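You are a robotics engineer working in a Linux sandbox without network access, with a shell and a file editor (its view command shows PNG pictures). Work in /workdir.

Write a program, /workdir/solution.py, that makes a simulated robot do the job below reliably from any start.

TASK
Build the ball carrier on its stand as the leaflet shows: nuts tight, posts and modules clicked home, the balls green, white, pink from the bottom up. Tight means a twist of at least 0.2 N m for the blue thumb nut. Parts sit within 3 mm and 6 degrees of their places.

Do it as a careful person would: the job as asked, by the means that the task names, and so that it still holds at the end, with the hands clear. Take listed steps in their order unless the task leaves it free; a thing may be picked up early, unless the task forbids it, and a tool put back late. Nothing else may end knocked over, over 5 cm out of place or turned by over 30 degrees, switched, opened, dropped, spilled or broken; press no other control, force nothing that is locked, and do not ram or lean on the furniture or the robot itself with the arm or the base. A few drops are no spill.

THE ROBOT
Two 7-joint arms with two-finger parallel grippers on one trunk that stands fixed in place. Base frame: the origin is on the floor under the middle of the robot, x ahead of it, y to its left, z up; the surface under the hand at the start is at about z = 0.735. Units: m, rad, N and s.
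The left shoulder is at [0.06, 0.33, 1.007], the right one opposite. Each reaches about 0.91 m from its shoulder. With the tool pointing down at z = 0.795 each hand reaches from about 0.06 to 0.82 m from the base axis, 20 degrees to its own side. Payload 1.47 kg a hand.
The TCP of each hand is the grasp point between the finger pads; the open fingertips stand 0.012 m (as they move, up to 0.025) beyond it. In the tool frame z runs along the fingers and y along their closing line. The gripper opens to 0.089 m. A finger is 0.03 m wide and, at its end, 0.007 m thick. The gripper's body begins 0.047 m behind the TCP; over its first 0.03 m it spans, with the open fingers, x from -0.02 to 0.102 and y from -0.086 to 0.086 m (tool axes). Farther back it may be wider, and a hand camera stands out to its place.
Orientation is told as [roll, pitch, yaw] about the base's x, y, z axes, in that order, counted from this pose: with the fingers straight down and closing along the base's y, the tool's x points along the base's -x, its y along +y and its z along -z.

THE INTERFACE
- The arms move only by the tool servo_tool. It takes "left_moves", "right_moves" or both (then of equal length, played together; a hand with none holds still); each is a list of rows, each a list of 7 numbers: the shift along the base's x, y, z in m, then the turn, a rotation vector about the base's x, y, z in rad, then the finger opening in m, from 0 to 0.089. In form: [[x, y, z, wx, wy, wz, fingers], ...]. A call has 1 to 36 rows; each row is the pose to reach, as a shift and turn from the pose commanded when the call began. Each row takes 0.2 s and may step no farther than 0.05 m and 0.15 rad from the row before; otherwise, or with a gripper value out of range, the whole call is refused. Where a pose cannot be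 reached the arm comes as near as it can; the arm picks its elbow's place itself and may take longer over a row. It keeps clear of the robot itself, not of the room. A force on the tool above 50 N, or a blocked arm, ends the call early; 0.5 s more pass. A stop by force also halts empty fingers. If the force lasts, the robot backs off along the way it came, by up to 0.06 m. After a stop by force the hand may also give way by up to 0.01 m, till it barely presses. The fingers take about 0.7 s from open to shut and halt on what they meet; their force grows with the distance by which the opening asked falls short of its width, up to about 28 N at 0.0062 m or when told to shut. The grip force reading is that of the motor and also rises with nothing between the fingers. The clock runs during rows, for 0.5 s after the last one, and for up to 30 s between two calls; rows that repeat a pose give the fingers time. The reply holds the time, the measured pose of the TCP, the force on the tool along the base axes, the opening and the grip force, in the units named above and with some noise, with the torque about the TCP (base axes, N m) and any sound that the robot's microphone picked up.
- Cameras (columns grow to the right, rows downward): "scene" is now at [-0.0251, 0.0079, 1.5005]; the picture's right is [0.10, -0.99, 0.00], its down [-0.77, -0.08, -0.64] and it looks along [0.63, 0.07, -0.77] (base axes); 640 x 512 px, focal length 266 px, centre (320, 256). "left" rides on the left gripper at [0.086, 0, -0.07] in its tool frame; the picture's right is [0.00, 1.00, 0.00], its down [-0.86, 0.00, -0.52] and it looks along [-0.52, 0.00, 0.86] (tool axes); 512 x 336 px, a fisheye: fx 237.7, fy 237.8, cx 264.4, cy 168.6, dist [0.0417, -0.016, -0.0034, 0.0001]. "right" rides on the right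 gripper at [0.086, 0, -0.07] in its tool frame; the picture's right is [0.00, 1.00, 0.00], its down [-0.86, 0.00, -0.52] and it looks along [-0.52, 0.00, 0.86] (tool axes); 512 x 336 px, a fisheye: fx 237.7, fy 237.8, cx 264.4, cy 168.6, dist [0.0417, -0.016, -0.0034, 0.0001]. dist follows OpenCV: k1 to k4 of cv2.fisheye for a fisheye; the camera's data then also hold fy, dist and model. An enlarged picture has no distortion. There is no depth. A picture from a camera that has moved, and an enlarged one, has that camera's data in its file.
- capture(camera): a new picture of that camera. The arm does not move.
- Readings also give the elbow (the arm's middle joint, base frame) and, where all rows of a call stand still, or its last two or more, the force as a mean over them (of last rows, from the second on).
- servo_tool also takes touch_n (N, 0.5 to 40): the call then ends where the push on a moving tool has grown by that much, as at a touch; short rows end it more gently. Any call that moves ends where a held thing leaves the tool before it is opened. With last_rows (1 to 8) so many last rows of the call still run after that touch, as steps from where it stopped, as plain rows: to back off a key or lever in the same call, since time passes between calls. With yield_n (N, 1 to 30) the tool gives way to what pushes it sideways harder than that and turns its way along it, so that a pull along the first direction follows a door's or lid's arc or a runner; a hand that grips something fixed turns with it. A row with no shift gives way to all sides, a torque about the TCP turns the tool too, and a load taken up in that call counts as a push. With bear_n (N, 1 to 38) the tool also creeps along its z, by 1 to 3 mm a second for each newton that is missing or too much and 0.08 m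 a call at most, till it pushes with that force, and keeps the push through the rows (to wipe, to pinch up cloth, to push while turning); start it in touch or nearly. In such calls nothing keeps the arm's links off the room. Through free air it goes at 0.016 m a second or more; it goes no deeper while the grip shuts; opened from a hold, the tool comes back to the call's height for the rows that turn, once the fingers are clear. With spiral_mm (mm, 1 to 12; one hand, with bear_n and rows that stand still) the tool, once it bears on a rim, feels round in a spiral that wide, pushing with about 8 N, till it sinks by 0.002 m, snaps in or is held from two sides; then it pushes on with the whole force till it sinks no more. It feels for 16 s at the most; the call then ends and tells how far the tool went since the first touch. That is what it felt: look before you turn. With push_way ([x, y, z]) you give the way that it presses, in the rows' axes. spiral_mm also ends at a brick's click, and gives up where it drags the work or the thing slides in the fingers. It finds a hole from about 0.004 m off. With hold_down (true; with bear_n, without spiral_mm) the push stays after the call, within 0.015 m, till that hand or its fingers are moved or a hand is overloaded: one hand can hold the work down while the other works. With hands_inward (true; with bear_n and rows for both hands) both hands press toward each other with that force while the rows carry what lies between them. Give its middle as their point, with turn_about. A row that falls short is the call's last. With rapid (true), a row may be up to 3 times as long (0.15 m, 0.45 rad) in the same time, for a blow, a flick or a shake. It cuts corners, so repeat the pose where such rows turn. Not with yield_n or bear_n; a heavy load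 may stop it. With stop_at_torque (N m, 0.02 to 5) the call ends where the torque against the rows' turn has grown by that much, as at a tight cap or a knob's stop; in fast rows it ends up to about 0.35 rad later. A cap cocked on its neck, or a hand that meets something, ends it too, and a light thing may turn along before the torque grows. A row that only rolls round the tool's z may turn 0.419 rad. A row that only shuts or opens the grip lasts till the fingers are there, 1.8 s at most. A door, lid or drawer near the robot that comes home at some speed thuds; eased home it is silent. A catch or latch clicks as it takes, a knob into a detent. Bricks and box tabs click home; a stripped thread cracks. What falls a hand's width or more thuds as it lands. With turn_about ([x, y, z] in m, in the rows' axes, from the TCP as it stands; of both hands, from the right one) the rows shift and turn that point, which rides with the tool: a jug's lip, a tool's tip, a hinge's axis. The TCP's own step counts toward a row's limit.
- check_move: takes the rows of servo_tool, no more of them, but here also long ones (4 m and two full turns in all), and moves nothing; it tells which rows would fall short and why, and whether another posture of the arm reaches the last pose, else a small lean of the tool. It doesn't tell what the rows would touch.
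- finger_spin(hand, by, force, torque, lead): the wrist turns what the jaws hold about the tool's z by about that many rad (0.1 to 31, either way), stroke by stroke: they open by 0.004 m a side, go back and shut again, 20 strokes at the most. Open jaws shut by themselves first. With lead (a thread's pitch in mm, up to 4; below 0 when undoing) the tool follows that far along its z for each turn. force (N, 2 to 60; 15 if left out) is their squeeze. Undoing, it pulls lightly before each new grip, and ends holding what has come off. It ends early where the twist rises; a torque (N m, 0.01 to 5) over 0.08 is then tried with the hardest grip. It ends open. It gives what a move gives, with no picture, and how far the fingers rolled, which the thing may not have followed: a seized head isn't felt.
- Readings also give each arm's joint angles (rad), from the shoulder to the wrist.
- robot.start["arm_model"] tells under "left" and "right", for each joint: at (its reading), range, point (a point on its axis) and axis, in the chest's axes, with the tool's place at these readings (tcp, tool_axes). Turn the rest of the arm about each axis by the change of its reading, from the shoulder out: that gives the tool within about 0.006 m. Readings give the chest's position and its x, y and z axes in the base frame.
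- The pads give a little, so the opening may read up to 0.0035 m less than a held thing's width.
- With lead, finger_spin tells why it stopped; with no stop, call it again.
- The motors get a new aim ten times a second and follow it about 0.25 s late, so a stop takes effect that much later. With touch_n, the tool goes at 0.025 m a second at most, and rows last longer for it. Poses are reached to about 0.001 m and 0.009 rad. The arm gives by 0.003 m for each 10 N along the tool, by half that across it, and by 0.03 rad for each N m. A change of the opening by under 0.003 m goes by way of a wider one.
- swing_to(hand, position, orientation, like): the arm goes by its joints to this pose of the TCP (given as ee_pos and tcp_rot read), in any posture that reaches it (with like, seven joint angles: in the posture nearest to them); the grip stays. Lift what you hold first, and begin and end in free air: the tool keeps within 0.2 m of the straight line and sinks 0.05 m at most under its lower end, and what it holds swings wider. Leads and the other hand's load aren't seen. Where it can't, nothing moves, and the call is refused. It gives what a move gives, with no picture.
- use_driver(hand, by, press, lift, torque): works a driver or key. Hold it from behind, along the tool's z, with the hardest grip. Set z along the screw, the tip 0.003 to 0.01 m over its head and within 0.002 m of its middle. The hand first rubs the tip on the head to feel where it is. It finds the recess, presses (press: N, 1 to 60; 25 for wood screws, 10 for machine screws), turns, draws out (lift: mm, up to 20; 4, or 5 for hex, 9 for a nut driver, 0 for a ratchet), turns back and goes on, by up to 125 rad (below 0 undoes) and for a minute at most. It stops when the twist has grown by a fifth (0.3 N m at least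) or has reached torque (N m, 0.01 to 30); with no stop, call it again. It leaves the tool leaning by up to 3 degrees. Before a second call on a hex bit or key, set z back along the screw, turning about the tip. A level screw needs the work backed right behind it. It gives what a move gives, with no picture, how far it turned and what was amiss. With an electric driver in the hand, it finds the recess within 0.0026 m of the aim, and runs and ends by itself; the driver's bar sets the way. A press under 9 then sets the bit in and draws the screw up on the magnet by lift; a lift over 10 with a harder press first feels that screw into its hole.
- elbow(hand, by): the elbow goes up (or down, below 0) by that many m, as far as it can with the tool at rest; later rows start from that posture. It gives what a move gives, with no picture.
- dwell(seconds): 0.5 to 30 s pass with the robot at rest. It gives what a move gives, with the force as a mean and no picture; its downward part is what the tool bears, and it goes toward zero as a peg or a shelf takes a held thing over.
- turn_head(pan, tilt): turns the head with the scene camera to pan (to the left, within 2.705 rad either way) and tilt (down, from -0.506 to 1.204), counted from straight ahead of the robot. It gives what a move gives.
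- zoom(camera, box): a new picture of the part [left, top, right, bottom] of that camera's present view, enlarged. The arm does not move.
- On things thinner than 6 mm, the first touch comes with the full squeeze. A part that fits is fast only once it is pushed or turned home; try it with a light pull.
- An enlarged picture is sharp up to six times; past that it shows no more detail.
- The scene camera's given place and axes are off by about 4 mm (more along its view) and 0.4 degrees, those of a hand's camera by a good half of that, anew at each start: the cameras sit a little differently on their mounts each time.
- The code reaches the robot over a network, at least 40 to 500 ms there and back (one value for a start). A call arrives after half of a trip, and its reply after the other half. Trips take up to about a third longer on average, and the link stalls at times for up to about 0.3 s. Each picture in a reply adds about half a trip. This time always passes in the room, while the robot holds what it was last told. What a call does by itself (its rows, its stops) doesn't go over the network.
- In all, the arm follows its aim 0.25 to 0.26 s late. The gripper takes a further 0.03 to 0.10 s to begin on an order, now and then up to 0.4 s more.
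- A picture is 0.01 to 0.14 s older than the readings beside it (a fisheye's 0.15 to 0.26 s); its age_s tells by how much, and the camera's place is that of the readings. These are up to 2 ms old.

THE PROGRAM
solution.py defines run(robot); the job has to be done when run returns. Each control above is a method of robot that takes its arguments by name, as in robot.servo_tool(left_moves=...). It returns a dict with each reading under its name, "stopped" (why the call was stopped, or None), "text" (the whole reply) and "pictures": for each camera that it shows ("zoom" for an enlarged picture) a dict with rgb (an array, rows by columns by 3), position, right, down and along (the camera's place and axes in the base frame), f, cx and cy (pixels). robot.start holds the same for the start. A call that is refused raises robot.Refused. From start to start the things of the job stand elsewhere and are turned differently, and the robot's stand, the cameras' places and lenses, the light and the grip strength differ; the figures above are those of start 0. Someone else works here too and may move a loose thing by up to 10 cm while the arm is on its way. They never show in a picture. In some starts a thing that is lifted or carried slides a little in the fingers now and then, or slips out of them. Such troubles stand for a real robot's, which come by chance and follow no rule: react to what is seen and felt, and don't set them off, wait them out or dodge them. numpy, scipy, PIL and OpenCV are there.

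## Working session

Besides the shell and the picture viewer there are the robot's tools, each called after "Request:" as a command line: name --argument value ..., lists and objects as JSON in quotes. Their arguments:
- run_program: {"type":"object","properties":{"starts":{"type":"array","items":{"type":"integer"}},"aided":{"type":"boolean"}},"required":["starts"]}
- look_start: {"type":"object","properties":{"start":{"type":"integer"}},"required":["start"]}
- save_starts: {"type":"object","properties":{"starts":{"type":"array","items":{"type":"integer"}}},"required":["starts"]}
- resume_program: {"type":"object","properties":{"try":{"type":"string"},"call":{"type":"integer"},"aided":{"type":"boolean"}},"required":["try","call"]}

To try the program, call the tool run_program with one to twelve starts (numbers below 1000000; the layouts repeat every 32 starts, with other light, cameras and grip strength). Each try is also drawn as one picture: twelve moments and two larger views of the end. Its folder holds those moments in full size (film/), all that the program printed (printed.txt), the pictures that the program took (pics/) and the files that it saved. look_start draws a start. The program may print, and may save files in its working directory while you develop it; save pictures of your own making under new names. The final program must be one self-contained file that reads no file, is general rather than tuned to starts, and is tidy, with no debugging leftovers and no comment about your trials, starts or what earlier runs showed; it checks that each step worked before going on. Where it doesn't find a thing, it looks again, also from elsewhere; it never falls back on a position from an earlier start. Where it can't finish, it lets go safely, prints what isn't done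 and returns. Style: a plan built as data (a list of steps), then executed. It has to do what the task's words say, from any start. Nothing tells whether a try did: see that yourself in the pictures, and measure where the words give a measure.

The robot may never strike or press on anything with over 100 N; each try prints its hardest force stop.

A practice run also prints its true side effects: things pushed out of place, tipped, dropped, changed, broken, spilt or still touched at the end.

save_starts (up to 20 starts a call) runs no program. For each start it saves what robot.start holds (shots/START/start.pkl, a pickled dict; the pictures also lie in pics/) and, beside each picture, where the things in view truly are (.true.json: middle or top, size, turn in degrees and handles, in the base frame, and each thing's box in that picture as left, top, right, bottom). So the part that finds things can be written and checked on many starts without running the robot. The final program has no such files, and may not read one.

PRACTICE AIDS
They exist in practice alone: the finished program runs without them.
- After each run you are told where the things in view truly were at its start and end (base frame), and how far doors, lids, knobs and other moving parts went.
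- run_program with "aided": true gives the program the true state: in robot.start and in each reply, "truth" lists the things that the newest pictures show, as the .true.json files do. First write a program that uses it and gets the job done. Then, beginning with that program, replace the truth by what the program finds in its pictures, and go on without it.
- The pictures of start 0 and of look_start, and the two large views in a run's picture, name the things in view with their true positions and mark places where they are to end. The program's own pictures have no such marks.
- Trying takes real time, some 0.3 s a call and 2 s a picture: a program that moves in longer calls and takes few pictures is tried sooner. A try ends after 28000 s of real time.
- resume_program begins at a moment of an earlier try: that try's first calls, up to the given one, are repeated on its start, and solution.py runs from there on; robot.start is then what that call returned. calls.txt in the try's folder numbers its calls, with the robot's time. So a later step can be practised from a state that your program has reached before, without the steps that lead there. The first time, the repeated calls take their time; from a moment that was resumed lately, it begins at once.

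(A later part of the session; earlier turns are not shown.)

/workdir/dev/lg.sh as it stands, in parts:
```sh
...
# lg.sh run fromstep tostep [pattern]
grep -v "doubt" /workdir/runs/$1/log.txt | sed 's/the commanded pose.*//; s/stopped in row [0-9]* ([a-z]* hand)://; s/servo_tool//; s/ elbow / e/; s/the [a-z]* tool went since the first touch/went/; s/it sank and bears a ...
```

Request:
run_program --starts '[64,65,67,71,73,75,77,81,68,72,79,82]'

```text
start 64: the program ran to its end; ended at 1363 s after 539 calls; force stops 0; side effects: none; picture: runs/029_start64/film.png
truly, at the start (base frame, m): cart chassis middle [0.537, 0.263, 0.758], turned -87.0 degrees; wheelset middle [0.432, 0.363, 0.763], turned -1.0 degrees; wheelset middle [0.661, 0.462, 0.765], turned -41.0 degrees; cart deck middle [0.526, -0.042, 0.743], turned -91.0 degrees; teal rack frame middle [0.427, 0.191, 0.74], turned -108.0 degrees; purple rack frame middle [0.673, 0.235, 0.74], turned 140.0 degrees; green cargo ball middle [0.791, -0.236, 0.761], turned -53.0 degrees; white cargo ball middle [0.661, -0.023, 0.761], turned 99.0 degrees; pink cargo ball middle [0.613, -0.305, 0.769], turned 81.0 degrees; rack cross middle [0.534, 0.48, 0.747], turned 64.0 degrees; blue thumb nut middle [0.456, -0.105, 0.742], turned 48.0 degrees; blue thumb nut middle [0.596, -0.012, 0.742], turned 75.0 degrees; drive motor middle [0.508, -0.258, 0.752], turned 173.0 degrees; battery block middle [0.434, -0.02, 0.75], turned 115.0 degrees; receiver block middle [0.401, -0.091, 0.746], turned -175.0 degrees; headlamp middle [0.436, -0.182, 0.75], turned -156.0 degrees
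truly, at the end (base frame, m): cart chassis middle [0.623, 0.116, 0.78], turned -90.0 degrees; wheelset middle [0.623, 0.22, 0.773], turned 90.0 degrees; wheelset middle [0.622, 0.0, 0.773], turned -90.0 degrees; cart deck middle [0.623, 0.111, 0.789], turned -90.0 degrees; teal rack frame middle [0.623, 0.131, 0.866], turned 0.0 degrees; purple rack frame middle [0.623, 0.131, 0.948], turned 0.0 degrees; green cargo ball middle [0.62, 0.129, 0.817], turned -56.0 degrees; white cargo ball middle [0.625, 0.132, 0.869], turned -24.0 degrees; pink cargo ball middle [0.615, 0.131, 0.92], turned 51.0 degrees; rack cross middle [0.623, 0.131, 0.965], turned 90.0 degrees; blue thumb nut middle [0.623, 0.04, 0.798], turned -84.0 degrees; blue thumb nut middle [0.623, 0.18, 0.798], turned 95.0 degrees; drive motor middle [0.636, 0.001, 0.808], turned -90.0 degrees; battery block middle [0.623, 0.073, 0.806], turned -90.0 degrees; receiver block middle [0.623, 0.073, 0.826], turned -89.0 degrees; headlamp middle [0.623, 0.231, 0.806], turned -90.0 degrees
all done
calls 539 real 1295 clicks 8 unheard 0

start 65: the program ran to its end; ended at 1315 s after 498 calls; force stops 0; side effects: none; picture: runs/029_start65/film.png
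truly, at the start (base frame, m): cart chassis middle [0.537, 0.335, 0.758], turned -90.0 degrees; wheelset middle [0.834, 0.583, 0.763], turned -94.0 degrees; wheelset middle [0.679, 0.329, 0.763], turned 70.0 degrees; cart deck middle [0.506, 0.01, 0.743], turned -86.0 degrees; teal rack frame middle [0.432, 0.309, 0.74], turned -98.0 degrees; purple rack frame middle [0.411, 0.409, 0.74], turned -97.0 degrees; green cargo ball middle [0.7, -0.22, 0.761], turned -28.0 degrees; white cargo ball middle [0.722, 0.224, 0.761], turned 31.0 degrees; pink cargo ball middle [0.74, -0.108, 0.761], turned -151.0 degrees; rack cross middle [0.502, 0.538, 0.747], turned -160.0 degrees; blue thumb nut middle [0.403, 0.498, 0.742], turned -118.0 degrees; blue thumb nut middle [0.708, 0.136, 0.742], turned -118.0 degrees; drive motor middle [0.419, -0.196, 0.752], turned 131.0 degrees; battery block middle [0.4, 0.055, 0.75], turned 77.0 degrees; receiver block middle [0.518, -0.171, 0.746], turned -160.0 degrees; headlamp middle [0.552, -0.245, 0.75], turned 67.0 degrees
truly, at the end (base frame, m): cart chassis middle [0.623, 0.216, 0.78], turned -89.0 degrees; wheelset middle [0.623, 0.1, 0.773], turned -90.0 degrees; wheelset middle [0.621, 0.32, 0.773], turned 91.0 degrees; cart deck middle [0.623, 0.211, 0.789], turned -90.0 degrees; teal rack frame middle [0.624, 0.23, 0.866], turned 90.0 degrees; purple rack frame middle [0.623, 0.23, 0.948], turned 91.0 degrees; green cargo ball middle [0.619, 0.231, 0.817], turned 95.0 degrees; white cargo ball middle [0.625, 0.23, 0.868], turned 24.0 degrees; pink cargo ball middle [0.616, 0.231, 0.919], turned -151.0 degrees; rack cross middle [0.623, 0.23, 0.965], turned -179.0 degrees; blue thumb nut middle [0.624, 0.14, 0.798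], turned 113.0 degrees; blue thumb nut middle [0.622, 0.28, 0.798], turned 145.0 degrees; drive motor middle [0.638, 0.1, 0.808], turned -91.0 degrees; battery block middle [0.624, 0.173, 0.806], turned 90.0 degrees; receiver block middle [0.624, 0.173, 0.826], turned 90.0 degrees; headlamp middle [0.622, 0.331, 0.806], turned -89.0 degrees
all done
calls 498 real 1233 clicks 8 unheard 0

start 67: the program ran to its end; ended at 2455 s after 926 calls; force stops 0; side effects: none; picture: runs/029_start67/film.png
truly, at the start (base frame, m): cart chassis middle [0.426, 0.212, 0.758], turned -95.0 degrees; wheelset middle [0.548, 0.484, 0.763], turned -76.0 degrees; wheelset middle [0.521, 0.194, 0.763], turned 33.0 degrees; cart deck middle [0.428, -0.1, 0.743], turned -92.0 degrees; teal rack frame middle [0.598, 0.093, 0.74], turned 88.0 degrees; purple rack frame middle [0.33, 0.271, 0.74], turned -89.0 degrees; green cargo ball middle [0.429, -0.291, 0.761], turned 163.0 degrees; white cargo ball middle [0.308, -0.121, 0.761], turned -18.0 degrees; pink cargo ball middle [0.347, -0.349, 0.761], turned -17.0 degrees; rack cross middle [0.332, 0.409, 0.747], turned 171.0 degrees; blue thumb nut middle [0.32, 0.122, 0.742], turned 67.0 degrees; blue thumb nut middle [0.34, 0.068, 0.742], turned -45.0 degrees; drive motor middle [0.763, -0.319, 0.752], turned 67.0 degrees; battery block middle [0.583, -0.078, 0.75], turned 32.0 degrees; receiver block middle [0.339, -0.201, 0.746], turned -70.0 degrees; headlamp middle [0.32, 0.013, 0.75], turned -135.0 degrees
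truly, at the end (base frame, m): cart chassis middle [0.523, 0.066, 0.78], turned -90.0 degrees; wheelset middle [0.522, -0.05, 0.773], turned 91.0 degrees; wheelset middle [0.525, 0.17, 0.773], turned 90.0 degrees; cart deck middle [0.523, 0.06, 0.789], turned -90.0 degrees; teal rack frame middle [0.524, 0.079, 0.866], turned 90.0 degrees; purple rack frame middle [0.524, 0.079, 0.948], turned 90.0 degrees; green cargo ball middle [0.524, 0.084, 0.817], turned -77.0 degrees; white cargo ball middle [0.524, 0.077, 0.868], turned -43.0 degrees; pink cargo ball middle [0.516, 0.08, 0.92], turned 113.0 degrees; rack cross middle [0.523, 0.079, 0.965], turned 180.0 degrees; blue thumb nut middle [0.523, -0.01, 0.798], turned 73.0 degrees; blue thumb nut middle [0.523, 0.13, 0.798], turned 112.0 degrees; drive motor middle [0.536, -0.05, 0.808], turned -90.0 degrees; battery block middle [0.523, 0.022, 0.806], turned 90.0 degrees; receiver block middle [0.523, 0.022, 0.826], turned 90.0 degrees; headlamp middle [0.524, 0.18, 0.806], turned -90.0 degrees
test drop receiver; test drop post; test drop post; test drop white ball; all done
calls 926 real 2395 clicks 8 unheard 0

start 71: the program ran to its end; ended at 1434 s after 562 calls; force stops 0; side effects: none; picture: runs/029_start71/film.png
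truly, at the start (base frame, m): cart chassis middle [0.425, 0.183, 0.758], turned -92.0 degrees; wheelset middle [0.631, 0.383, 0.765], turned -96.0 degrees; wheelset middle [0.558, 0.291, 0.767], turned -90.0 degrees; cart deck middle [0.395, -0.135, 0.743], turned -90.0 degrees; teal rack frame middle [0.307, 0.092, 0.74], turned 120.0 degrees; purple rack frame middle [0.317, 0.355, 0.74], turned 175.0 degrees; green cargo ball middle [0.498, -0.273, 0.769], turned 3.0 degrees; white cargo ball middle [0.595, 0.165, 0.761], turned -141.0 degrees; pink cargo ball middle [0.409, -0.383, 0.761], turned 160.0 degrees; rack cross middle [0.425, 0.414, 0.747], turned 44.0 degrees; blue thumb nut middle [0.327, 0.184, 0.742], turned 60.0 degrees; blue thumb nut middle [0.352, 0.277, 0.742], turned -8.0 degrees; drive motor middle [0.66, -0.245, 0.752], turned 28.0 degrees; battery block middle [0.58, -0.071, 0.75], turned 63.0 degrees; receiver block middle [0.307, -0.202, 0.746], turned -174.0 degrees; headlamp middle [0.387, -0.308, 0.75], turned 19.0 degrees
truly, at the end (base frame, m): cart chassis middle [0.523, 0.066, 0.78], turned -89.0 degrees; wheelset middle [0.525, -0.05, 0.773], turned -89.0 degrees; wheelset middle [0.521, 0.17, 0.773], turned -89.0 degrees; cart deck middle [0.524, 0.06, 0.789], turned -89.0 degrees; teal rack frame middle [0.524, 0.08, 0.866], turned -179.0 degrees; purple rack frame middle [0.524, 0.081, 0.948], turned -89.0 degrees; green cargo ball middle [0.526, 0.08, 0.817], turned -146.0 degrees; white cargo ball middle [0.526, 0.081, 0.869], turned 12.0 degrees; pink cargo ball middle [0.516, 0.08, 0.92], turned -121.0 degrees; rack cross middle [0.523, 0.08, 0.965], turned 91.0 degrees; blue thumb nut middle [0.522, 0.13, 0.798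], turned -6.0 degrees; blue thumb nut middle [0.524, -0.01, 0.798], turned -2.0 degrees; drive motor middle [0.538, -0.049, 0.808], turned -90.0 degrees; battery block middle [0.524, 0.023, 0.806], turned 91.0 degrees; receiver block middle [0.524, 0.023, 0.826], turned 91.0 degrees; headlamp middle [0.522, 0.18, 0.806], turned -90.0 degrees
test drop deck; test loose headlamp; all done
calls 562 real 1405 clicks 8 unheard 0

start 73: the program ran to its end; ended at 1346 s after 518 calls; force stops 0; side effects: none; picture: runs/029_start73/film.png
truly, at the start (base frame, m): cart chassis middle [0.45, 0.252, 0.758], turned -95.0 degrees; wheelset middle [0.69, 0.443, 0.763], turned -177.0 degrees; wheelset middle [0.608, 0.341, 0.767], turned -90.0 degrees; cart deck middle [0.475, -0.071, 0.743], turned -92.0 degrees; teal rack frame middle [0.618, 0.217, 0.74], turned 73.0 degrees; purple rack frame middle [0.345, 0.283, 0.74], turned 122.0 degrees; green cargo ball middle [0.634, -0.06, 0.761], turned 169.0 degrees; white cargo ball middle [0.607, -0.357, 0.761], turned 45.0 degrees; pink cargo ball middle [0.662, 0.11, 0.761], turned 41.0 degrees; rack cross middle [0.489, 0.469, 0.747], turned 172.0 degrees; blue thumb nut middle [0.565, -0.005, 0.742], turned -77.0 degrees; blue thumb nut middle [0.352, -0.32, 0.742], turned -86.0 degrees; drive motor middle [0.7, -0.293, 0.752], turned -46.0 degrees; battery block middle [0.38, -0.11, 0.75], turned 123.0 degrees; receiver block middle [0.355, 0.035, 0.746], turned 41.0 degrees; headlamp middle [0.453, -0.281, 0.75], turned 179.0 degrees
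truly, at the end (base frame, m): cart chassis middle [0.573, 0.116, 0.78], turned -89.0 degrees; wheelset middle [0.574, 0.0, 0.773], turned -89.0 degrees; wheelset middle [0.57, 0.22, 0.773], turned -89.0 degrees; cart deck middle [0.573, 0.11, 0.789], turned -90.0 degrees; teal rack frame middle [0.572, 0.13, 0.866], turned 90.0 degrees; purple rack frame middle [0.573, 0.13, 0.948], turned -90.0 degrees; green cargo ball middle [0.578, 0.13, 0.817], turned 3.0 degrees; white cargo ball middle [0.571, 0.13, 0.868], turned -169.0 degrees; pink cargo ball middle [0.581, 0.13, 0.919], turned -88.0 degrees; rack cross middle [0.573, 0.13, 0.965], turned -180.0 degrees; blue thumb nut middle [0.572, 0.18, 0.798], turned 141.0 degrees; blue thumb nut middle [0.574, 0.04, 0.798], turned 114.0 degrees; drive motor middle [0.587, 0.0, 0.808], turned -89.0 degrees; battery block middle [0.573, 0.072, 0.806], turned -89.0 degrees; receiver block middle [0.573, 0.072, 0.826], turned -90.0 degrees; headlamp middle [0.572, 0.23, 0.806], turned -90.0 degrees
test drop battery; all done
calls 518 real 1269 clicks 8 unheard 0

start 75: the program ran to its end; ended at 1777 s after 595 calls; force stops 0; side effects: none; picture: runs/029_start75/film.png
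truly, at the start (base frame, m): cart chassis middle [0.521, 0.218, 0.758], turned -93.0 degrees; wheelset middle [0.715, 0.274, 0.765], turned 109.0 degrees; wheelset middle [0.536, 0.442, 0.763], turned -167.0 degrees; cart deck middle [0.513, -0.066, 0.743], turned -90.0 degrees; teal rack frame middle [0.418, 0.104, 0.74], turned -108.0 degrees; purple rack frame middle [0.419, 0.277, 0.74], turned -114.0 degrees; green cargo ball middle [0.624, -0.384, 0.761], turned 39.0 degrees; white cargo ball middle [0.74, -0.267, 0.761], turned 142.0 degrees; pink cargo ball middle [0.507, -0.361, 0.761], turned -163.0 degrees; rack cross middle [0.423, 0.445, 0.747], turned 36.0 degrees; blue thumb nut middle [0.404, -0.205, 0.742], turned 14.0 degrees; blue thumb nut middle [0.683, 0.21, 0.742], turned -130.0 degrees; drive motor middle [0.513, -0.248, 0.752], turned 103.0 degrees; battery block middle [0.612, 0.205, 0.75], turned -134.0 degrees; receiver block middle [0.7, -0.084, 0.746], turned -56.0 degrees; headlamp middle [0.413, -0.031, 0.75], turned -56.0 degrees
truly, at the end (base frame, m): cart chassis middle [0.623, 0.066, 0.78], turned -90.0 degrees; wheelset middle [0.623, 0.17, 0.773], turned 90.0 degrees; wheelset middle [0.622, -0.05, 0.773], turned -90.0 degrees; cart deck middle [0.623, 0.061, 0.789], turned -90.0 degrees; teal rack frame middle [0.622, 0.081, 0.866], turned 0.0 degrees; purple rack frame middle [0.624, 0.081, 0.948], turned 180.0 degrees; green cargo ball middle [0.627, 0.08, 0.817], turned -102.0 degrees; white cargo ball middle [0.621, 0.082, 0.869], turned -4.0 degrees; pink cargo ball middle [0.63, 0.081, 0.92], turned 40.0 degrees; rack cross middle [0.624, 0.081, 0.965], turned 90.0 degrees; blue thumb nut middle [0.623, -0.01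, 0.798], turned 66.0 degrees; blue thumb nut middle [0.623, 0.13, 0.798], turned 88.0 degrees; drive motor middle [0.636, -0.049, 0.808], turned -90.0 degrees; battery block middle [0.623, 0.023, 0.806], turned 89.0 degrees; receiver block middle [0.623, 0.023, 0.826], turned -90.0 degrees; headlamp middle [0.623, 0.181, 0.806], turned -90.0 degrees
test drop purple frame; test drop cross; all done
calls 595 real 1687 clicks 8 unheard 0

start 77: the program ran to its end; ended at 3816 s after 1196 calls; force stops 0; side effects: none; picture: runs/029_start77/film.png
truly, at the start (base frame, m): cart chassis middle [0.473, 0.34, 0.758], turned -89.0 degrees; wheelset middle [0.733, 0.57, 0.763], turned -127.0 degrees; wheelset middle [0.608, 0.391, 0.767], turned -90.0 degrees; cart deck middle [0.462, -0.006, 0.743], turned -98.0 degrees; teal rack frame middle [0.377, 0.332, 0.74], turned -143.0 degrees; purple rack frame middle [0.66, 0.22, 0.74], turned -48.0 degrees; green cargo ball middle [0.743, -0.188, 0.761], turned 44.0 degrees; white cargo ball middle [0.565, -0.319, 0.761], turned -162.0 degrees; pink cargo ball middle [0.653, 0.066, 0.761], turned -175.0 degrees; rack cross middle [0.37, 0.207, 0.747], turned -170.0 degrees; blue thumb nut middle [0.357, -0.124, 0.742], turned -13.0 degrees; blue thumb nut middle [0.343, 0.069, 0.742], turned -77.0 degrees; drive motor middle [0.457, -0.205, 0.752], turned -71.0 degrees; battery block middle [0.343, -0.006, 0.75], turned -97.0 degrees; receiver block middle [0.58, 0.01, 0.746], turned 87.0 degrees; headlamp middle [0.669, -0.274, 0.75], turned -19.0 degrees
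truly, at the end (base frame, m): cart chassis middle [0.573, 0.166, 0.78], turned -89.0 degrees; wheelset middle [0.575, 0.05, 0.773], turned -89.0 degrees; wheelset middle [0.57, 0.27, 0.773], turned -89.0 degrees; cart deck middle [0.573, 0.16, 0.789], turned -89.0 degrees; teal rack frame middle [0.573, 0.18, 0.866], turned -89.0 degrees; purple rack frame middle [0.573, 0.18, 0.948], turned 91.0 degrees; green cargo ball middle [0.568, 0.18, 0.817], turned -37.0 degrees; white cargo ball middle [0.575, 0.181, 0.868], turned 159.0 degrees; pink cargo ball middle [0.573, 0.173, 0.92], turned 6.0 degrees; rack cross middle [0.573, 0.18, 0.965], turned -89.0 degrees; blue thumb nut middle [0.574, 0.09, 0.798], turned 22.0 degrees; blue thumb nut middle [0.572, 0.23, 0.798], turned -87.0 degrees; drive motor middle [0.589, 0.05, 0.808], turned -89.0 degrees; battery block middle [0.574, 0.122, 0.806], turned 91.0 degrees; receiver block middle [0.574, 0.122, 0.826], turned 91.0 degrees; headlamp middle [0.57, 0.28, 0.806], turned -89.0 degrees
test drop nut; test drop motor; test loose post; test drop post; all done
calls 1196 real 3278 clicks 8 unheard 0

start 81: the program ran to its end; ended at 1725 s after 622 calls; force stops 0; side effects: none; picture: runs/029_start81/film.png
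truly, at the start (base frame, m): cart chassis middle [0.498, 0.342, 0.758], turned 94.0 degrees; wheelset middle [0.712, 0.553, 0.763], turned -36.0 degrees; wheelset middle [0.631, 0.242, 0.763], turned -104.0 degrees; cart deck middle [0.469, -0.046, 0.743], turned -89.0 degrees; teal rack frame middle [0.345, 0.146, 0.74], turned 27.0 degrees; purple rack frame middle [0.361, 0.38, 0.74], turned -158.0 degrees; green cargo ball middle [0.693, -0.287, 0.761], turned -27.0 degrees; white cargo ball middle [0.655, 0.018, 0.761], turned -166.0 degrees; pink cargo ball middle [0.441, 0.14, 0.761], turned -82.0 degrees; rack cross middle [0.39, 0.489, 0.747], turned 107.0 degrees; blue thumb nut middle [0.334, -0.14, 0.742], turned 167.0 degrees; blue thumb nut middle [0.345, 0.242, 0.742], turned -15.0 degrees; drive motor middle [0.399, -0.251, 0.752], turned 169.0 degrees; battery block middle [0.382, -0.067, 0.75], turned 72.0 degrees; receiver block middle [0.322, -0.226, 0.746], turned -11.0 degrees; headlamp middle [0.49, -0.25, 0.75], turned 74.0 degrees
truly, at the end (base frame, m): cart chassis middle [0.573, 0.116, 0.78], turned -90.0 degrees; wheelset middle [0.575, 0.0, 0.773], turned -90.0 degrees; wheelset middle [0.572, 0.22, 0.773], turned -90.0 degrees; cart deck middle [0.573, 0.11, 0.789], turned -90.0 degrees; teal rack frame middle [0.572, 0.13, 0.866], turned 90.0 degrees; purple rack frame middle [0.573, 0.131, 0.948], turned -90.0 degrees; green cargo ball middle [0.575, 0.133, 0.817], turned 93.0 degrees; white cargo ball middle [0.571, 0.13, 0.869], turned -139.0 degrees; pink cargo ball middle [0.581, 0.13, 0.92], turned 59.0 degrees; rack cross middle [0.573, 0.131, 0.965], turned -180.0 degrees; blue thumb nut middle [0.574, 0.04, 0.798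], turned 7.0 degrees; blue thumb nut middle [0.572, 0.18, 0.798], turned -179.0 degrees; drive motor middle [0.587, 0.0, 0.808], turned -90.0 degrees; battery block middle [0.573, 0.072, 0.806], turned -90.0 degrees; receiver block middle [0.573, 0.072, 0.826], turned 90.0 degrees; headlamp middle [0.573, 0.23, 0.806], turned -90.0 degrees
test drop nut; test loose post; all done
calls 622 real 1542 clicks 8 unheard 0

start 68: the program ran to its end; ended at 2525 s after 964 calls; force stops 0; side effects: none; picture: runs/029_start68/film.png
truly, at the start (base frame, m): cart chassis middle [0.54, 0.443, 0.758], turned 92.0 degrees; wheelset middle [0.739, 0.5, 0.763], turned 34.0 degrees; wheelset middle [0.713, 0.268, 0.763], turned 107.0 degrees; cart deck middle [0.524, 0.045, 0.743], turned -90.0 degrees; teal rack frame middle [0.409, 0.144, 0.74], turned -22.0 degrees; purple rack frame middle [0.452, 0.347, 0.74], turned -97.0 degrees; green cargo ball middle [0.49, -0.233, 0.761], turned -159.0 degrees; white cargo ball middle [0.868, -0.125, 0.761], turned 115.0 degrees; pink cargo ball middle [0.766, 0.002, 0.761], turned 86.0 degrees; rack cross middle [0.437, 0.484, 0.747], turned -39.0 degrees; blue thumb nut middle [0.691, 0.165, 0.742], turned -149.0 degrees; blue thumb nut middle [0.36, 0.349, 0.742], turned -160.0 degrees; drive motor middle [0.778, -0.258, 0.752], turned 82.0 degrees; battery block middle [0.431, -0.015, 0.75], turned -115.0 degrees; receiver block middle [0.738, -0.047, 0.746], turned -180.0 degrees; headlamp middle [0.416, -0.086, 0.75], turned -114.0 degrees
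truly, at the end (base frame, m): cart chassis middle [0.623, 0.167, 0.78], turned -90.0 degrees; wheelset middle [0.622, 0.271, 0.773], turned 89.0 degrees; wheelset middle [0.624, 0.051, 0.773], turned 90.0 degrees; cart deck middle [0.623, 0.161, 0.789], turned -90.0 degrees; teal rack frame middle [0.623, 0.182, 0.866], turned -180.0 degrees; purple rack frame middle [0.623, 0.181, 0.948], turned -89.0 degrees; green cargo ball middle [0.623, 0.176, 0.817], turned -53.0 degrees; white cargo ball middle [0.623, 0.183, 0.868], turned -120.0 degrees; pink cargo ball middle [0.618, 0.179, 0.92], turned -39.0 degrees; rack cross middle [0.623, 0.181, 0.965], turned 1.0 degrees; blue thumb nut middle [0.623, 0.231, 0.798], turned -83.0 degrees; blue thumb nut middle [0.623, 0.091, 0.798], turned -37.0 degrees; drive motor middle [0.637, 0.051, 0.808], turned -90.0 degrees; battery block middle [0.623, 0.123, 0.806], turned -90.0 degrees; receiver block middle [0.623, 0.123, 0.826], turned -89.0 degrees; headlamp middle [0.622, 0.281, 0.806], turned -90.0 degrees
test drop nut; test drop post; all done
calls 964 real 2388 clicks 8 unheard 0

start 72: the program ran to its end; ended at 1631 s after 611 calls; force stops 0; side effects: none; picture: runs/029_start72/film.png
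truly, at the start (base frame, m): cart chassis middle [0.445, 0.471, 0.758], turned -91.0 degrees; wheelset middle [0.531, 0.58, 0.765], turned -5.0 degrees; wheelset middle [0.569, 0.361, 0.763], turned -102.0 degrees; cart deck middle [0.427, 0.044, 0.743], turned -95.0 degrees; teal rack frame middle [0.328, 0.304, 0.74], turned 25.0 degrees; purple rack frame middle [0.616, 0.286, 0.74], turned -69.0 degrees; green cargo ball middle [0.309, -0.208, 0.761], turned 119.0 degrees; white cargo ball middle [0.308, -0.022, 0.761], turned 129.0 degrees; pink cargo ball middle [0.486, -0.232, 0.761], turned -55.0 degrees; rack cross middle [0.323, 0.414, 0.747], turned -63.0 degrees; blue thumb nut middle [0.582, 0.07, 0.742], turned -149.0 degrees; blue thumb nut middle [0.615, 0.174, 0.742], turned -65.0 degrees; drive motor middle [0.39, -0.126, 0.752], turned -80.0 degrees; battery block middle [0.332, 0.139, 0.75], turned -120.0 degrees; receiver block middle [0.289, -0.116, 0.746], turned -19.0 degrees; headlamp middle [0.298, 0.05, 0.75], turned 79.0 degrees
truly, at the end (base frame, m): cart chassis middle [0.523, 0.216, 0.78], turned -89.0 degrees; wheelset middle [0.525, 0.101, 0.773], turned 91.0 degrees; wheelset middle [0.521, 0.32, 0.773], turned -89.0 degrees; cart deck middle [0.523, 0.211, 0.789], turned -89.0 degrees; teal rack frame middle [0.522, 0.23, 0.866], turned 91.0 degrees; purple rack frame middle [0.522, 0.231, 0.948], turned 91.0 degrees; green cargo ball middle [0.527, 0.231, 0.817], turned 30.0 degrees; white cargo ball middle [0.521, 0.23, 0.868], turned -61.0 degrees; pink cargo ball middle [0.516, 0.231, 0.92], turned 109.0 degrees; rack cross middle [0.523, 0.23, 0.965], turned -89.0 degrees; blue thumb nut middle [0.524, 0.14, 0.798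], turned 46.0 degrees; blue thumb nut middle [0.522, 0.28, 0.798], turned -13.0 degrees; drive motor middle [0.538, 0.101, 0.808], turned -90.0 degrees; battery block middle [0.524, 0.173, 0.806], turned -89.0 degrees; receiver block middle [0.524, 0.173, 0.826], turned 91.0 degrees; headlamp middle [0.522, 0.331, 0.806], turned -88.0 degrees
test drop teal frame; test drop purple frame; test drop green ball; all done
calls 611 real 1499 clicks 8 unheard 0

start 79: the program ran to its end; ended at 1894 s after 602 calls; force stops 0; side effects: cart wheels1 on the floor; picture: runs/029_start79/film.png
truly, at the start (base frame, m): cart chassis middle [0.584, 0.252, 0.758], turned -92.0 degrees; wheelset middle [0.725, 0.544, 0.763], turned -159.0 degrees; wheelset middle [0.708, 0.295, 0.765], turned 46.0 degrees; cart deck middle [0.514, -0.037, 0.743], turned -83.0 degrees; teal rack frame middle [0.459, 0.197, 0.74], turned -86.0 degrees; purple rack frame middle [0.478, 0.322, 0.74], turned 45.0 degrees; green cargo ball middle [0.737, -0.318, 0.761], turned 113.0 degrees; white cargo ball middle [0.594, -0.314, 0.761], turned -167.0 degrees; pink cargo ball middle [0.86, -0.24, 0.761], turned -97.0 degrees; rack cross middle [0.518, 0.502, 0.747], turned -176.0 degrees; blue thumb nut middle [0.782, 0.068, 0.742], turned 98.0 degrees; blue thumb nut middle [0.6, -0.032, 0.742], turned -114.0 degrees; drive motor middle [0.554, -0.226, 0.752], turned -106.0 degrees; battery block middle [0.74, 0.182, 0.75], turned -12.0 degrees; receiver block middle [0.505, -0.313, 0.746], turned -45.0 degrees; headlamp middle [0.437, -0.264, 0.75], turned 24.0 degrees
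truly, at the end (base frame, m): cart chassis middle [0.584, 0.252, 0.758], turned -92.0 degrees; wheelset middle [0.725, 0.544, 0.763], turned -159.0 degrees; wheelset middle [0.237, -0.061, 0.052], turned -16.0 degrees; cart deck middle [0.514, -0.037, 0.743], turned -83.0 degrees; teal rack frame middle [0.459, 0.197, 0.74], turned -86.0 degrees; purple rack frame middle [0.478, 0.322, 0.74], turned 45.0 degrees; green cargo ball middle [0.737, -0.318, 0.761], turned 113.0 degrees; white cargo ball middle [0.594, -0.314, 0.761], turned -167.0 degrees; pink cargo ball middle [0.86, -0.24, 0.761], turned -97.0 degrees; rack cross middle [0.518, 0.502, 0.747], turned -176.0 degrees; blue thumb nut middle [0.782, 0.068, 0.742], turned 98.0 degrees; blue thumb nut middle [0.6, -0.032, 0.742], turned -114.0 degrees; drive motor middle [0.554, -0.226, 0.752], turned -106.0 degrees; battery block middle [0.74, 0.182, 0.75], turned -12.0 degrees; receiver block middle [0.505, -0.313, 0.746], turned -45.0 degrees; headlamp middle [0.437, -0.264, 0.75], turned 24.0 degrees
test drop wheelset; stopped at 0 the wheelset is nowhere to be seen
calls 602 real 2039 clicks 0 unheard 0

start 82: the program ran to its end; ended at 2724 s after 955 calls; force stops 0; side effects: none; picture: runs/029_start82/film.png
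truly, at the start (base frame, m): cart chassis middle [0.443, 0.255, 0.758], turned -88.0 degrees; wheelset middle [0.699, 0.503, 0.763], turned -165.0 degrees; wheelset middle [0.629, 0.309, 0.763], turned -36.0 degrees; cart deck middle [0.411, -0.039, 0.743], turned -90.0 degrees; teal rack frame middle [0.314, 0.125, 0.74], turned -159.0 degrees; purple rack frame middle [0.335, 0.317, 0.74], turned -117.0 degrees; green cargo ball middle [0.455, -0.278, 0.761], turned -55.0 degrees; white cargo ball middle [0.681, -0.294, 0.761], turned 106.0 degrees; pink cargo ball middle [0.75, -0.162, 0.761], turned -147.0 degrees; rack cross middle [0.403, 0.467, 0.747], turned -134.0 degrees; blue thumb nut middle [0.332, -0.054, 0.742], turned -75.0 degrees; blue thumb nut middle [0.31, 0.023, 0.742], turned -7.0 degrees; drive motor middle [0.602, -0.058, 0.752], turned -98.0 degrees; battery block middle [0.36, -0.263, 0.75], turned 136.0 degrees; receiver block middle [0.329, -0.134, 0.746], turned -68.0 degrees; headlamp middle [0.617, 0.049, 0.75], turned -149.0 degrees
truly, at the end (base frame, m): cart chassis middle [0.523, 0.116, 0.78], turned -90.0 degrees; wheelset middle [0.523, 0.0, 0.773], turned -90.0 degrees; wheelset middle [0.521, 0.22, 0.773], turned -90.0 degrees; cart deck middle [0.523, 0.111, 0.789], turned -90.0 degrees; teal rack frame middle [0.314, 0.125, 0.74], turned -159.0 degrees; purple rack frame middle [0.335, 0.317, 0.74], turned -117.0 degrees; green cargo ball middle [0.455, -0.278, 0.761], turned -55.0 degrees; white cargo ball middle [0.681, -0.294, 0.761], turned 106.0 degrees; pink cargo ball middle [0.75, -0.162, 0.761], turned -147.0 degrees; rack cross middle [0.403, 0.467, 0.747], turned -134.0 degrees; blue thumb nut middle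 [0.522, 0.04, 0.798], turned 78.0 degrees; blue thumb nut middle [0.523, 0.18, 0.798], turned 21.0 degrees; drive motor middle [0.536, 0.001, 0.808], turned -90.0 degrees; battery block middle [0.523, 0.073, 0.806], turned 90.0 degrees; receiver block middle [0.523, 0.073, 0.826], turned 90.0 degrees; headlamp middle [0.523, 0.231, 0.806], turned -90.0 degrees
test drop post; stopped at 10 test drop
calls 955 real 2654 clicks 4 unheard 0
```

```bash
cd /workdir; for s in 79; do grep -E "MOVE|DRAG|DROP|TROUBLE|examine|dragged|moved|found|ODD" runs/029_start$s/log.txt | sed 's/np.float64//g' | cut -c1-190 | head -12; done; echo; grep -E "=== STEP 10" -A400 runs/029_start82/log.txt | grep -E "MOVE|DRAG|DROP|TROUBLE|examine|dragged|moved|found|ODD|closed" | sed 's/np.float64//g' | cut -c1-190 | head -70
```

```text
43 t102 MOVE wheelset left 0 0.00 [707.2 296.3 0.3 y23.8] to [432.7 -99.0 0.3 y0.0] (0, 90, 0, 0, (0.0), (5.5))
49 t118 DROP wheelset 31 [460.5 -15.1 32.1 y4.7 t0.3,0.2]
50 t125 TROUBLE test drop 
64 t159 examine wheelset (185.71 522.72 750.00) 3 0.00 None exam001
71 t190 examine wheelset (703.49 296.20 750.00) 3 0.00 None exam002
79 t222 examine wheelset (450.98 -28.30 750.00) 3 0.00 None exam003
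101 t280 TROUBLE the wheelset is nowhere to be seen 
115 t306 examine wheelset (185.71 522.72 750.00) 3 0.00 None exam004
122 t336 examine wheelset (700.55 296.20 750.00) 3 0.53 [581.8 319.9 108.4 y-68.6 t10.2,0.5] exam005
130 t366 examine wheelset (582.06 314.98 870.48) 3 0.00 None exam006
137 t395 examine wheelset (450.98 -28.30 750.00) 3 0.82 [529.8 -199.9 70.8 y-56.7 t-93.7,22.8] exam007
147 t430 examine wheelset (552.30 -184.05 805.88) 3 0.00 None exam008

508 t1535 MOVE post right 10 0.86 [583.6 -121.5 15.0 y90.2] to None (0, 0, 0, 10, (0.0), (20.0))
514 t1551 closed 12.30 12.00 (27.90) (-0.21 -0.21 0.80) elbow (3.60 -6.49 -0.48)
634 t1736 TROUBLE the post did not go home 
649 t1764 MOVE post right 10 0.75 [583.6 -121.0 15.0 y-134.8 t-0.3,0.3] to None (0, 0, 0, 10, (0.0), (20.0))
652 t1771 TROUBLE the post is not where it was 
667 t1805 examine post (583.97 -120.55 765.00) 3 0.76 [514.8 -191.9 23.9 y-32.7 t-57.1,81.1] exam010
675 t1845 examine post (550.23 -117.57 750.54) 3 0.83 [514.7 -192.0 24.0 y147.6 t-58.2,80.2] exam011
675 t1845 found post [514.7 -192.0 24.0 y64.6 t57.3,120.7] True
675 t1845 MOVE post right -6 4.69 [514.7 -192.0 24.0 y64.6 t57.3,120.7] to [383.1 -223.9 7.8 y90.0 t-90.0,0.0] (0, 0, 0, 90, 9, 6)
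677 t1870 TROUBLE the post lies otherwise than was planned for 
683 t1879 MOVE post left -3 5.57 [514.6 -192.8 23.9 y64.6 t57.7,121.6] to [383.1 -223.9 7.8 y90.0 t-90.0,0.0] (0, 0, 0, -100, -9, 6)
689 t1895 closed 12.00 12.00 (27.80) (-0.56 0.05 0.26) elbow (-1.08 2.06 -2.18)
710 t1942 examine post (376.97 -162.60 750.00) 3 0.91 [383.4 -221.4 10.1 y-179.7 t-76.2,-57.1] exam012
710 t1942 found post [383.4 -221.4 10.1 y90.3 t-0.6,127.3] True
710 t1942 MOVE post right 0 4.03 [383.4 -221.4 10.1 y90.3 t-0.6,127.3] to [383.1 -223.9 7.8 y90.0 t-90.0,0.0] (0, 0, 0, 90, 0, 6)
713 t1971 TROUBLE the post lies otherwise than was planned for 
719 t1980 MOVE post left 2 7.01 [383.2 -221.7 9.5 y90.2 t0.4,-129.0] to [383.1 -223.9 7.8 y90.0 t-90.0,0.0] (0, 0, 0, -90, 0, 3)
725 t1996 closed 11.60 12.00 (27.70) (0.12 -0.14 -0.08) elbow (5.12 4.13 2.20)
746 t2038 examine post (383.11 -141.16 750.00) 3 0.97 [383.0 -224.3 8.9 y171.9 t-73.4,-62.0] exam013
746 t2038 found post [383.0 -224.3 8.9 y-89.9 t-89.8,-0.1] True
746 t2038 DRAG post left 0.00 [383.0 -224.3 8.9 y-89.9 t-89.8,-0.1] [382.8 -130.1 39.4 y180.0 t180.0,-0.0] (0.01 -12.00 0.00)
751 t2074 dragged (0.01 -12.00 0.00) (1.95 -12.02 -0.37) (-0.50 2.80 8.20)
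764 t2102 examine post (371.09 -162.60 750.00) 3 0.96 [376.1 -234.7 8.7 y178.9 t-73.9,-61.0] exam014
764 t2102 found post [376.1 -234.7 8.7 y-89.9 t-89.8,-0.1] True
764 t2102 DRAG post left 0.00 [376.1 -234.7 8.7 y-89.9 t-89.8,-0.1] [375.7 -140.6 39.2 y180.0 t180.0,-0.0] (0.01 -12.00 0.00)
769 t2137 dragged (0.01 -12.00 0.00) (-0.03 -13.55 -0.00) (-0.10 1.20 6.80)
785 t2175 examine post (368.15 -200.84 750.00) 3 0.96 [374.2 -245.0 8.9 y180.0 t-77.9,-53.8] exam015
793 t2212 examine post (374.30 -162.29 743.85) 3 0.80 [374.2 -244.6 12.8 y-4.0 t-72.6,65.1] exam016
793 t2212 found post [374.2 -244.6 12.8 y89.7 t0.6,128.0] True
793 t2212 MOVE post right 10 0.78 [583.7 -167.5 15.0 y90.2] to None (0, 0, 0, 10, (0.0), (20.0))
798 t2241 closed 12.10 12.00 (27.90) (0.14 0.40 0.48) elbow (2.47 -19.18 -1.42)
799 t2245 TROUBLE stopped in row 14 (right hand): the held thing left the tool; the commanded pose is now the measured one 
812 t2270 examine post (379.92 -133.18 750.00) 3 0.85 [543.4 -176.8 22.1 y50.4 t-97.5,-41.6] exam017
819 t2309 examine post (463.93 -154.87 749.67) 3 0.84 [542.4 -176.7 22.3 y64.1 t-80.4,-60.5] exam018
819 t2309 found post [542.4 -176.7 22.3 y164.5 t127.9,-35.5] True
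819 t2309 MOVE post left 5 4.10 [542.4 -176.7 22.3 y164.5 t127.9,-35.5] to [263.1 -243.9 7.8 y90.0 t-90.0,0.0] (0, 0, 0, -90, 0, 6)
821 t2335 TROUBLE the post lies otherwise than was planned for 
827 t2344 MOVE post left -6 6.06 [542.5 -176.6 22.2 y164.5 t129.2,-35.8] to [403.1 16.1 7.8 y90.0 t-90.0,0.0] (0, 0, 0, 90, -9, 6)
833 t2363 closed 11.60 12.00 (28.00) (0.12 -0.36 0.70) elbow (25.50 16.52 -3.74)
855 t2417 examine post (400.50 69.77 750.00) 3 0.93 [404.6 16.5 10.0 y0.3 t-80.4,47.4] exam019
855 t2417 found post [404.6 16.5 10.0 y-90.1 t-89.8,0.2] True
855 t2417 MOVE post left 0 4.03 [404.6 16.5 10.0 y-90.1 t-89.8,0.2] to [263.1 -203.9 7.8 y90.0 t-90.0,0.0] (0, 0, 0, -90, 0, 6)
860 t2449 TROUBLE the post lies otherwise than was planned for 
866 t2457 MOVE post right -2 7.01 [404.3 15.5 9.5 y90.3 t-0.5,129.1] to [403.1 16.1 7.8 y90.0 t-90.0,0.0] (0, 0, 0, 90, 0, 3)
869 t2467 TROUBLE the post lies otherwise than was planned for 
875 t2476 MOVE post left 3 12.09 [404.3 14.7 8.9 y89.9 t0.3,130.7] to [263.1 -203.9 7.8 y90.0 t-90.0,0.0] (2, 0, 0, -90, 0, 3)
881 t2493 closed 12.00 15.60 (28.00) (-0.19 0.02 0.35) elbow (2.34 4.92 1.81)
902 t2538 examine post (259.32 -242.01 750.00) 3 0.96 [263.7 -302.1 11.6 y-90.2 t0.7,127.6] exam020
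902 t2538 found post [263.7 -302.1 11.6 y89.6 t0.9,127.7] True
902 t2538 DRAG post right 0.88 [263.7 -302.1 11.6 y89.6 t0.9,127.7] [260.3 -214.9 44.2 y60.0 t-89.2,-154.6] (0.08 12.00 0.00)
906 t2566 dragged (0.08 12.00 0.00) (0.90 11.60 -0.48) (-0.60 -1.40 3.50)
919 t2594 examine post (262.26 -215.54 750.00) 3 0.96 [265.7 -290.4 10.1 y-2.2 t-69.2,69.3] exam021
919 t2594 found post [265.7 -290.4 10.1 y89.7 t-0.7,-127.4] True
919 t2594 DRAG post right 0.88 [265.7 -290.4 10.1 y89.7 t-0.7,-127.4] [262.4 -203.2 43.1 y60.0 t-89.2,-154.6] (0.07 12.00 0.00)
923 t2618 dragged (0.07 12.00 0.00) (0.58 11.63 0.05) (0.80 -2.50 6.40)
936 t2646 examine post (262.26 -144.95 750.00) 3 0.95 [266.3 -278.7 9.9 y179.1 t-80.2,-48.1] exam022
943 t2679 examine post (266.90 -195.99 745.29) 3 0.93 [266.2 -279.0 10.3 y179.6 t-80.8,-47.2] exam023
943 t2679 found post [266.2 -279.0 10.3 y-90.4 t-90.0,0.6] True
943 t2679 MOVE post right 10 0.78 [583.9 -213.5 15.0 y90.2] to None (0, 0, 0, 10, (0.0), (20.0))
948 t2707 closed 11.90 12.00 (27.70) (0.47 -0.60 0.74) elbow (-10.34 74.70 -12.32)
948 t2707 DROP post 29 [561.7 147.4 79.5 y-90.6]
949 t2715 TROUBLE test drop 
```

```bash
cd /workdir && for d in runs/029_start*; do echo "== $d"; grep -E "DROP|TROUBLE|DRAG|ODD" $d/log.txt | sed 's/np.float64//g' | grep -v "TROUBLE test drop" | cut -c1-95 | head -24; done | grep -v "^$" | awk '/start82|start79/{skip=1} /^==/&&!/start82|start79/{skip=0} !skip'
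```

```text
== runs/029_start64
== runs/029_start65
== runs/029_start67
57 t119 DRAG deck left 0.00 [426.4 -98.7 -0.0 y-92.0] [426.4 -99.0 34.5 y180.0 t180.0,-0.0] (-1
328 t987 DROP receiver 6 [363.8 -170.1 30.0 y132.1 t0.1,-0.1]
424 t1163 DROP post 13 [507.6 -140.0 39.5 y-109.2 t-0.2,-0.1]
491 t1319 DRAG post right 0.00 [362.7 -54.3 9.6 y89.7 t0.6,127.3] [362.9 39.9 39.6 y180.0 t180.
517 t1409 DRAG post right 0.00 [363.7 -41.3 9.6 y89.8 t-0.4,-127.6] [363.7 52.9 39.2 y180.0 t18
570 t1567 TROUBLE the post lies otherwise than was planned for 
583 t1589 DROP post -1 [362.5 -33.7 37.8 y122.5 t-87.4,-25.5]
674 t1840 DRAG post right 0.00 [362.0 131.1 10.3 y-89.9 t0.3,-127.6] [362.2 36.8 39.9 y180.0 t1
701 t1932 DRAG post right 0.00 [363.1 120.5 9.5 y-90.0 t0.0,127.8] [363.4 26.3 38.8 y180.0 t180
732 t2051 TROUBLE the post lies otherwise than was planned for 
847 t2288 DROP white ball 23 [399.6 81.0 40.9 y-144.8 t0.1,-0.2]
== runs/029_start68
185 t523 DROP nut 29 [606.8 90.2 81.6 y-86.4]
200 t558 DRAG nut left 0.00 [449.8 141.3 12.6 y-104.0 t-31.3,-125.7] [447.5 132.3 49.3 y-150.0 
219 t608 DRAG nut left 0.00 [463.5 138.2 13.0 y75.3 t80.8,-21.2] [461.4 130.1 51.2 y-150.0 t155
240 t665 DRAG nut left 0.00 [476.3 132.6 13.9 y-106.5 t39.7,133.8] [473.8 124.1 49.6 y-150.0 t1
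419 t1175 TROUBLE the receiver is not where it was 
541 t1448 DROP post 32 [549.8 174.1 63.6 y-95.1 t0.3,1.3]
584 t1577 TROUBLE the post lies otherwise than was planned for 
623 t1656 DRAG post left 0.00 [402.9 -230.1 9.7 y89.9 t-0.2,-127.4] [402.7 -135.9 39.6 y180.0 t
651 t1751 DRAG post left 0.00 [403.1 -217.6 9.7 y-89.9 t-89.8,-0.1] [403.0 -123.4 40.2 y180.0 t
696 t1876 TROUBLE the post lies otherwise than was planned for 
756 t2008 DRAG post left 0.00 [402.8 -232.8 8.4 y-90.2 t-90.0,0.4] [403.5 -138.6 38.6 y180.0 t1
780 t2096 DRAG post left 0.00 [404.1 -246.1 11.9 y90.1 t0.3,-127.9] [403.6 -151.8 41.0 y180.0 t
803 t2181 TROUBLE the post lies otherwise than was planned for 
== runs/029_start71
45 t98 TROUBLE a finger met something on its way to the battery 
150 t305 DROP deck 19 [518.2 20.6 97.0 y-89.6]
290 t927 TROUBLE the battery lies otherwise than was planned for 
== runs/029_start72
433 t1205 DROP teal frame 20 [433.1 158.3 146.9 y-107.4]
476 t1315 DROP purple frame 11 [389.4 143.8 104.4 y-89.9 t0.1,0.0]
516 t1414 DROP green ball 28 [408.3 132.6 65.6 y-136.7 t0.1,-0.0]
== runs/029_start73
251 t790 DROP battery 29 [563.9 80.9 80.0 y-90.0]
== runs/029_start75
400 t1224 DROP purple frame 30 [614.0 90.6 252.4 y-91.3]
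560 t1684 DROP cross 16 [524.2 271.2 35.0 y-71.5 t-0.0,-0.1]
== runs/029_start77
45 t113 TROUBLE stopped in row 7 (left hand): the held thing left the tool; the commanded pose 
201 t501 TROUBLE stopped in row 19 (left hand): the held thing left the tool; the commanded pos
218 t542 DRAG nut right 0.88 [523.1 113.9 13.4 y-110.4 t-62.6,-168.8] [514.3 116.2 40.9 y150.0 
275 t734 DROP nut 11 [434.5 -53.0 53.1 y-140.1 t112.1,61.4]
350 t1246 TROUBLE the headlamp lies otherwise than was planned for 
398 t1367 DROP motor 7 [471.9 -152.2 30.3 y-75.0 t0.1,-0.1]
504 t1645 DROP post 10 [643.4 -15.8 43.2 y-128.4 t0.8,1.5]
522 t1690 DRAG post left 0.00 [654.7 25.1 10.4 y-175.6 t-127.1,-9.7] [482.2 11.9 37.3 y-150.0 t
548 t1811 TROUBLE the post has left the hand 
601 t1976 DRAG post left 0.00 [435.4 13.5 10.4 y-90.1 t-0.3,-127.8] [435.1 -80.8 39.8 y-150.0 t
619 t2042 DRAG post left 0.00 [431.1 2.0 10.1 y-90.0 t0.0,127.3] [430.8 -92.2 40.1 y180.0 t180.
689 t2266 TROUBLE the post lies otherwise than was planned for 
698 t2287 TROUBLE the post lies otherwise than was planned for 
717 t2324 TROUBLE the post has left the hand 
752 t2441 TROUBLE the post has left the hand 
794 t2564 DRAG post left 0.00 [437.9 -173.0 9.4 y-90.4 t-89.9,0.6] [438.7 -78.8 39.6 y-150.0 t1
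822 t2678 DRAG post left 0.00 [439.1 -183.5 10.7 y89.9 t0.3,127.4] [439.1 -89.3 40.6 y-150.0 t1
872 t2855 TROUBLE the post lies otherwise than was planned for 
938 t3021 DRAG post left 0.00 [432.7 -173.0 9.4 y-90.1 t-89.8,0.1] [433.2 -78.8 39.8 y-150.0 t1
957 t3090 DRAG post left 0.00 [426.6 -183.9 9.9 y-89.9 t-89.9,-0.2] [426.1 -89.7 40.1 y180.0 t1
981 t3199 TROUBLE the post lies otherwise than was planned for 
995 t3236 TROUBLE stopped in row 11 (right hand): the held thing left the tool; the commanded p
1021 t3339 TROUBLE the post lies otherwise than was planned for 
1035 t3376 TROUBLE stopped in row 11 (right hand): the held thing left the tool; the commanded 
== runs/029_start81
156 t368 DROP nut 8 [379.7 231.5 30.0 y113.0 t-0.0,0.3]
341 t1110 TROUBLE the jaws did not close on the motor 
```

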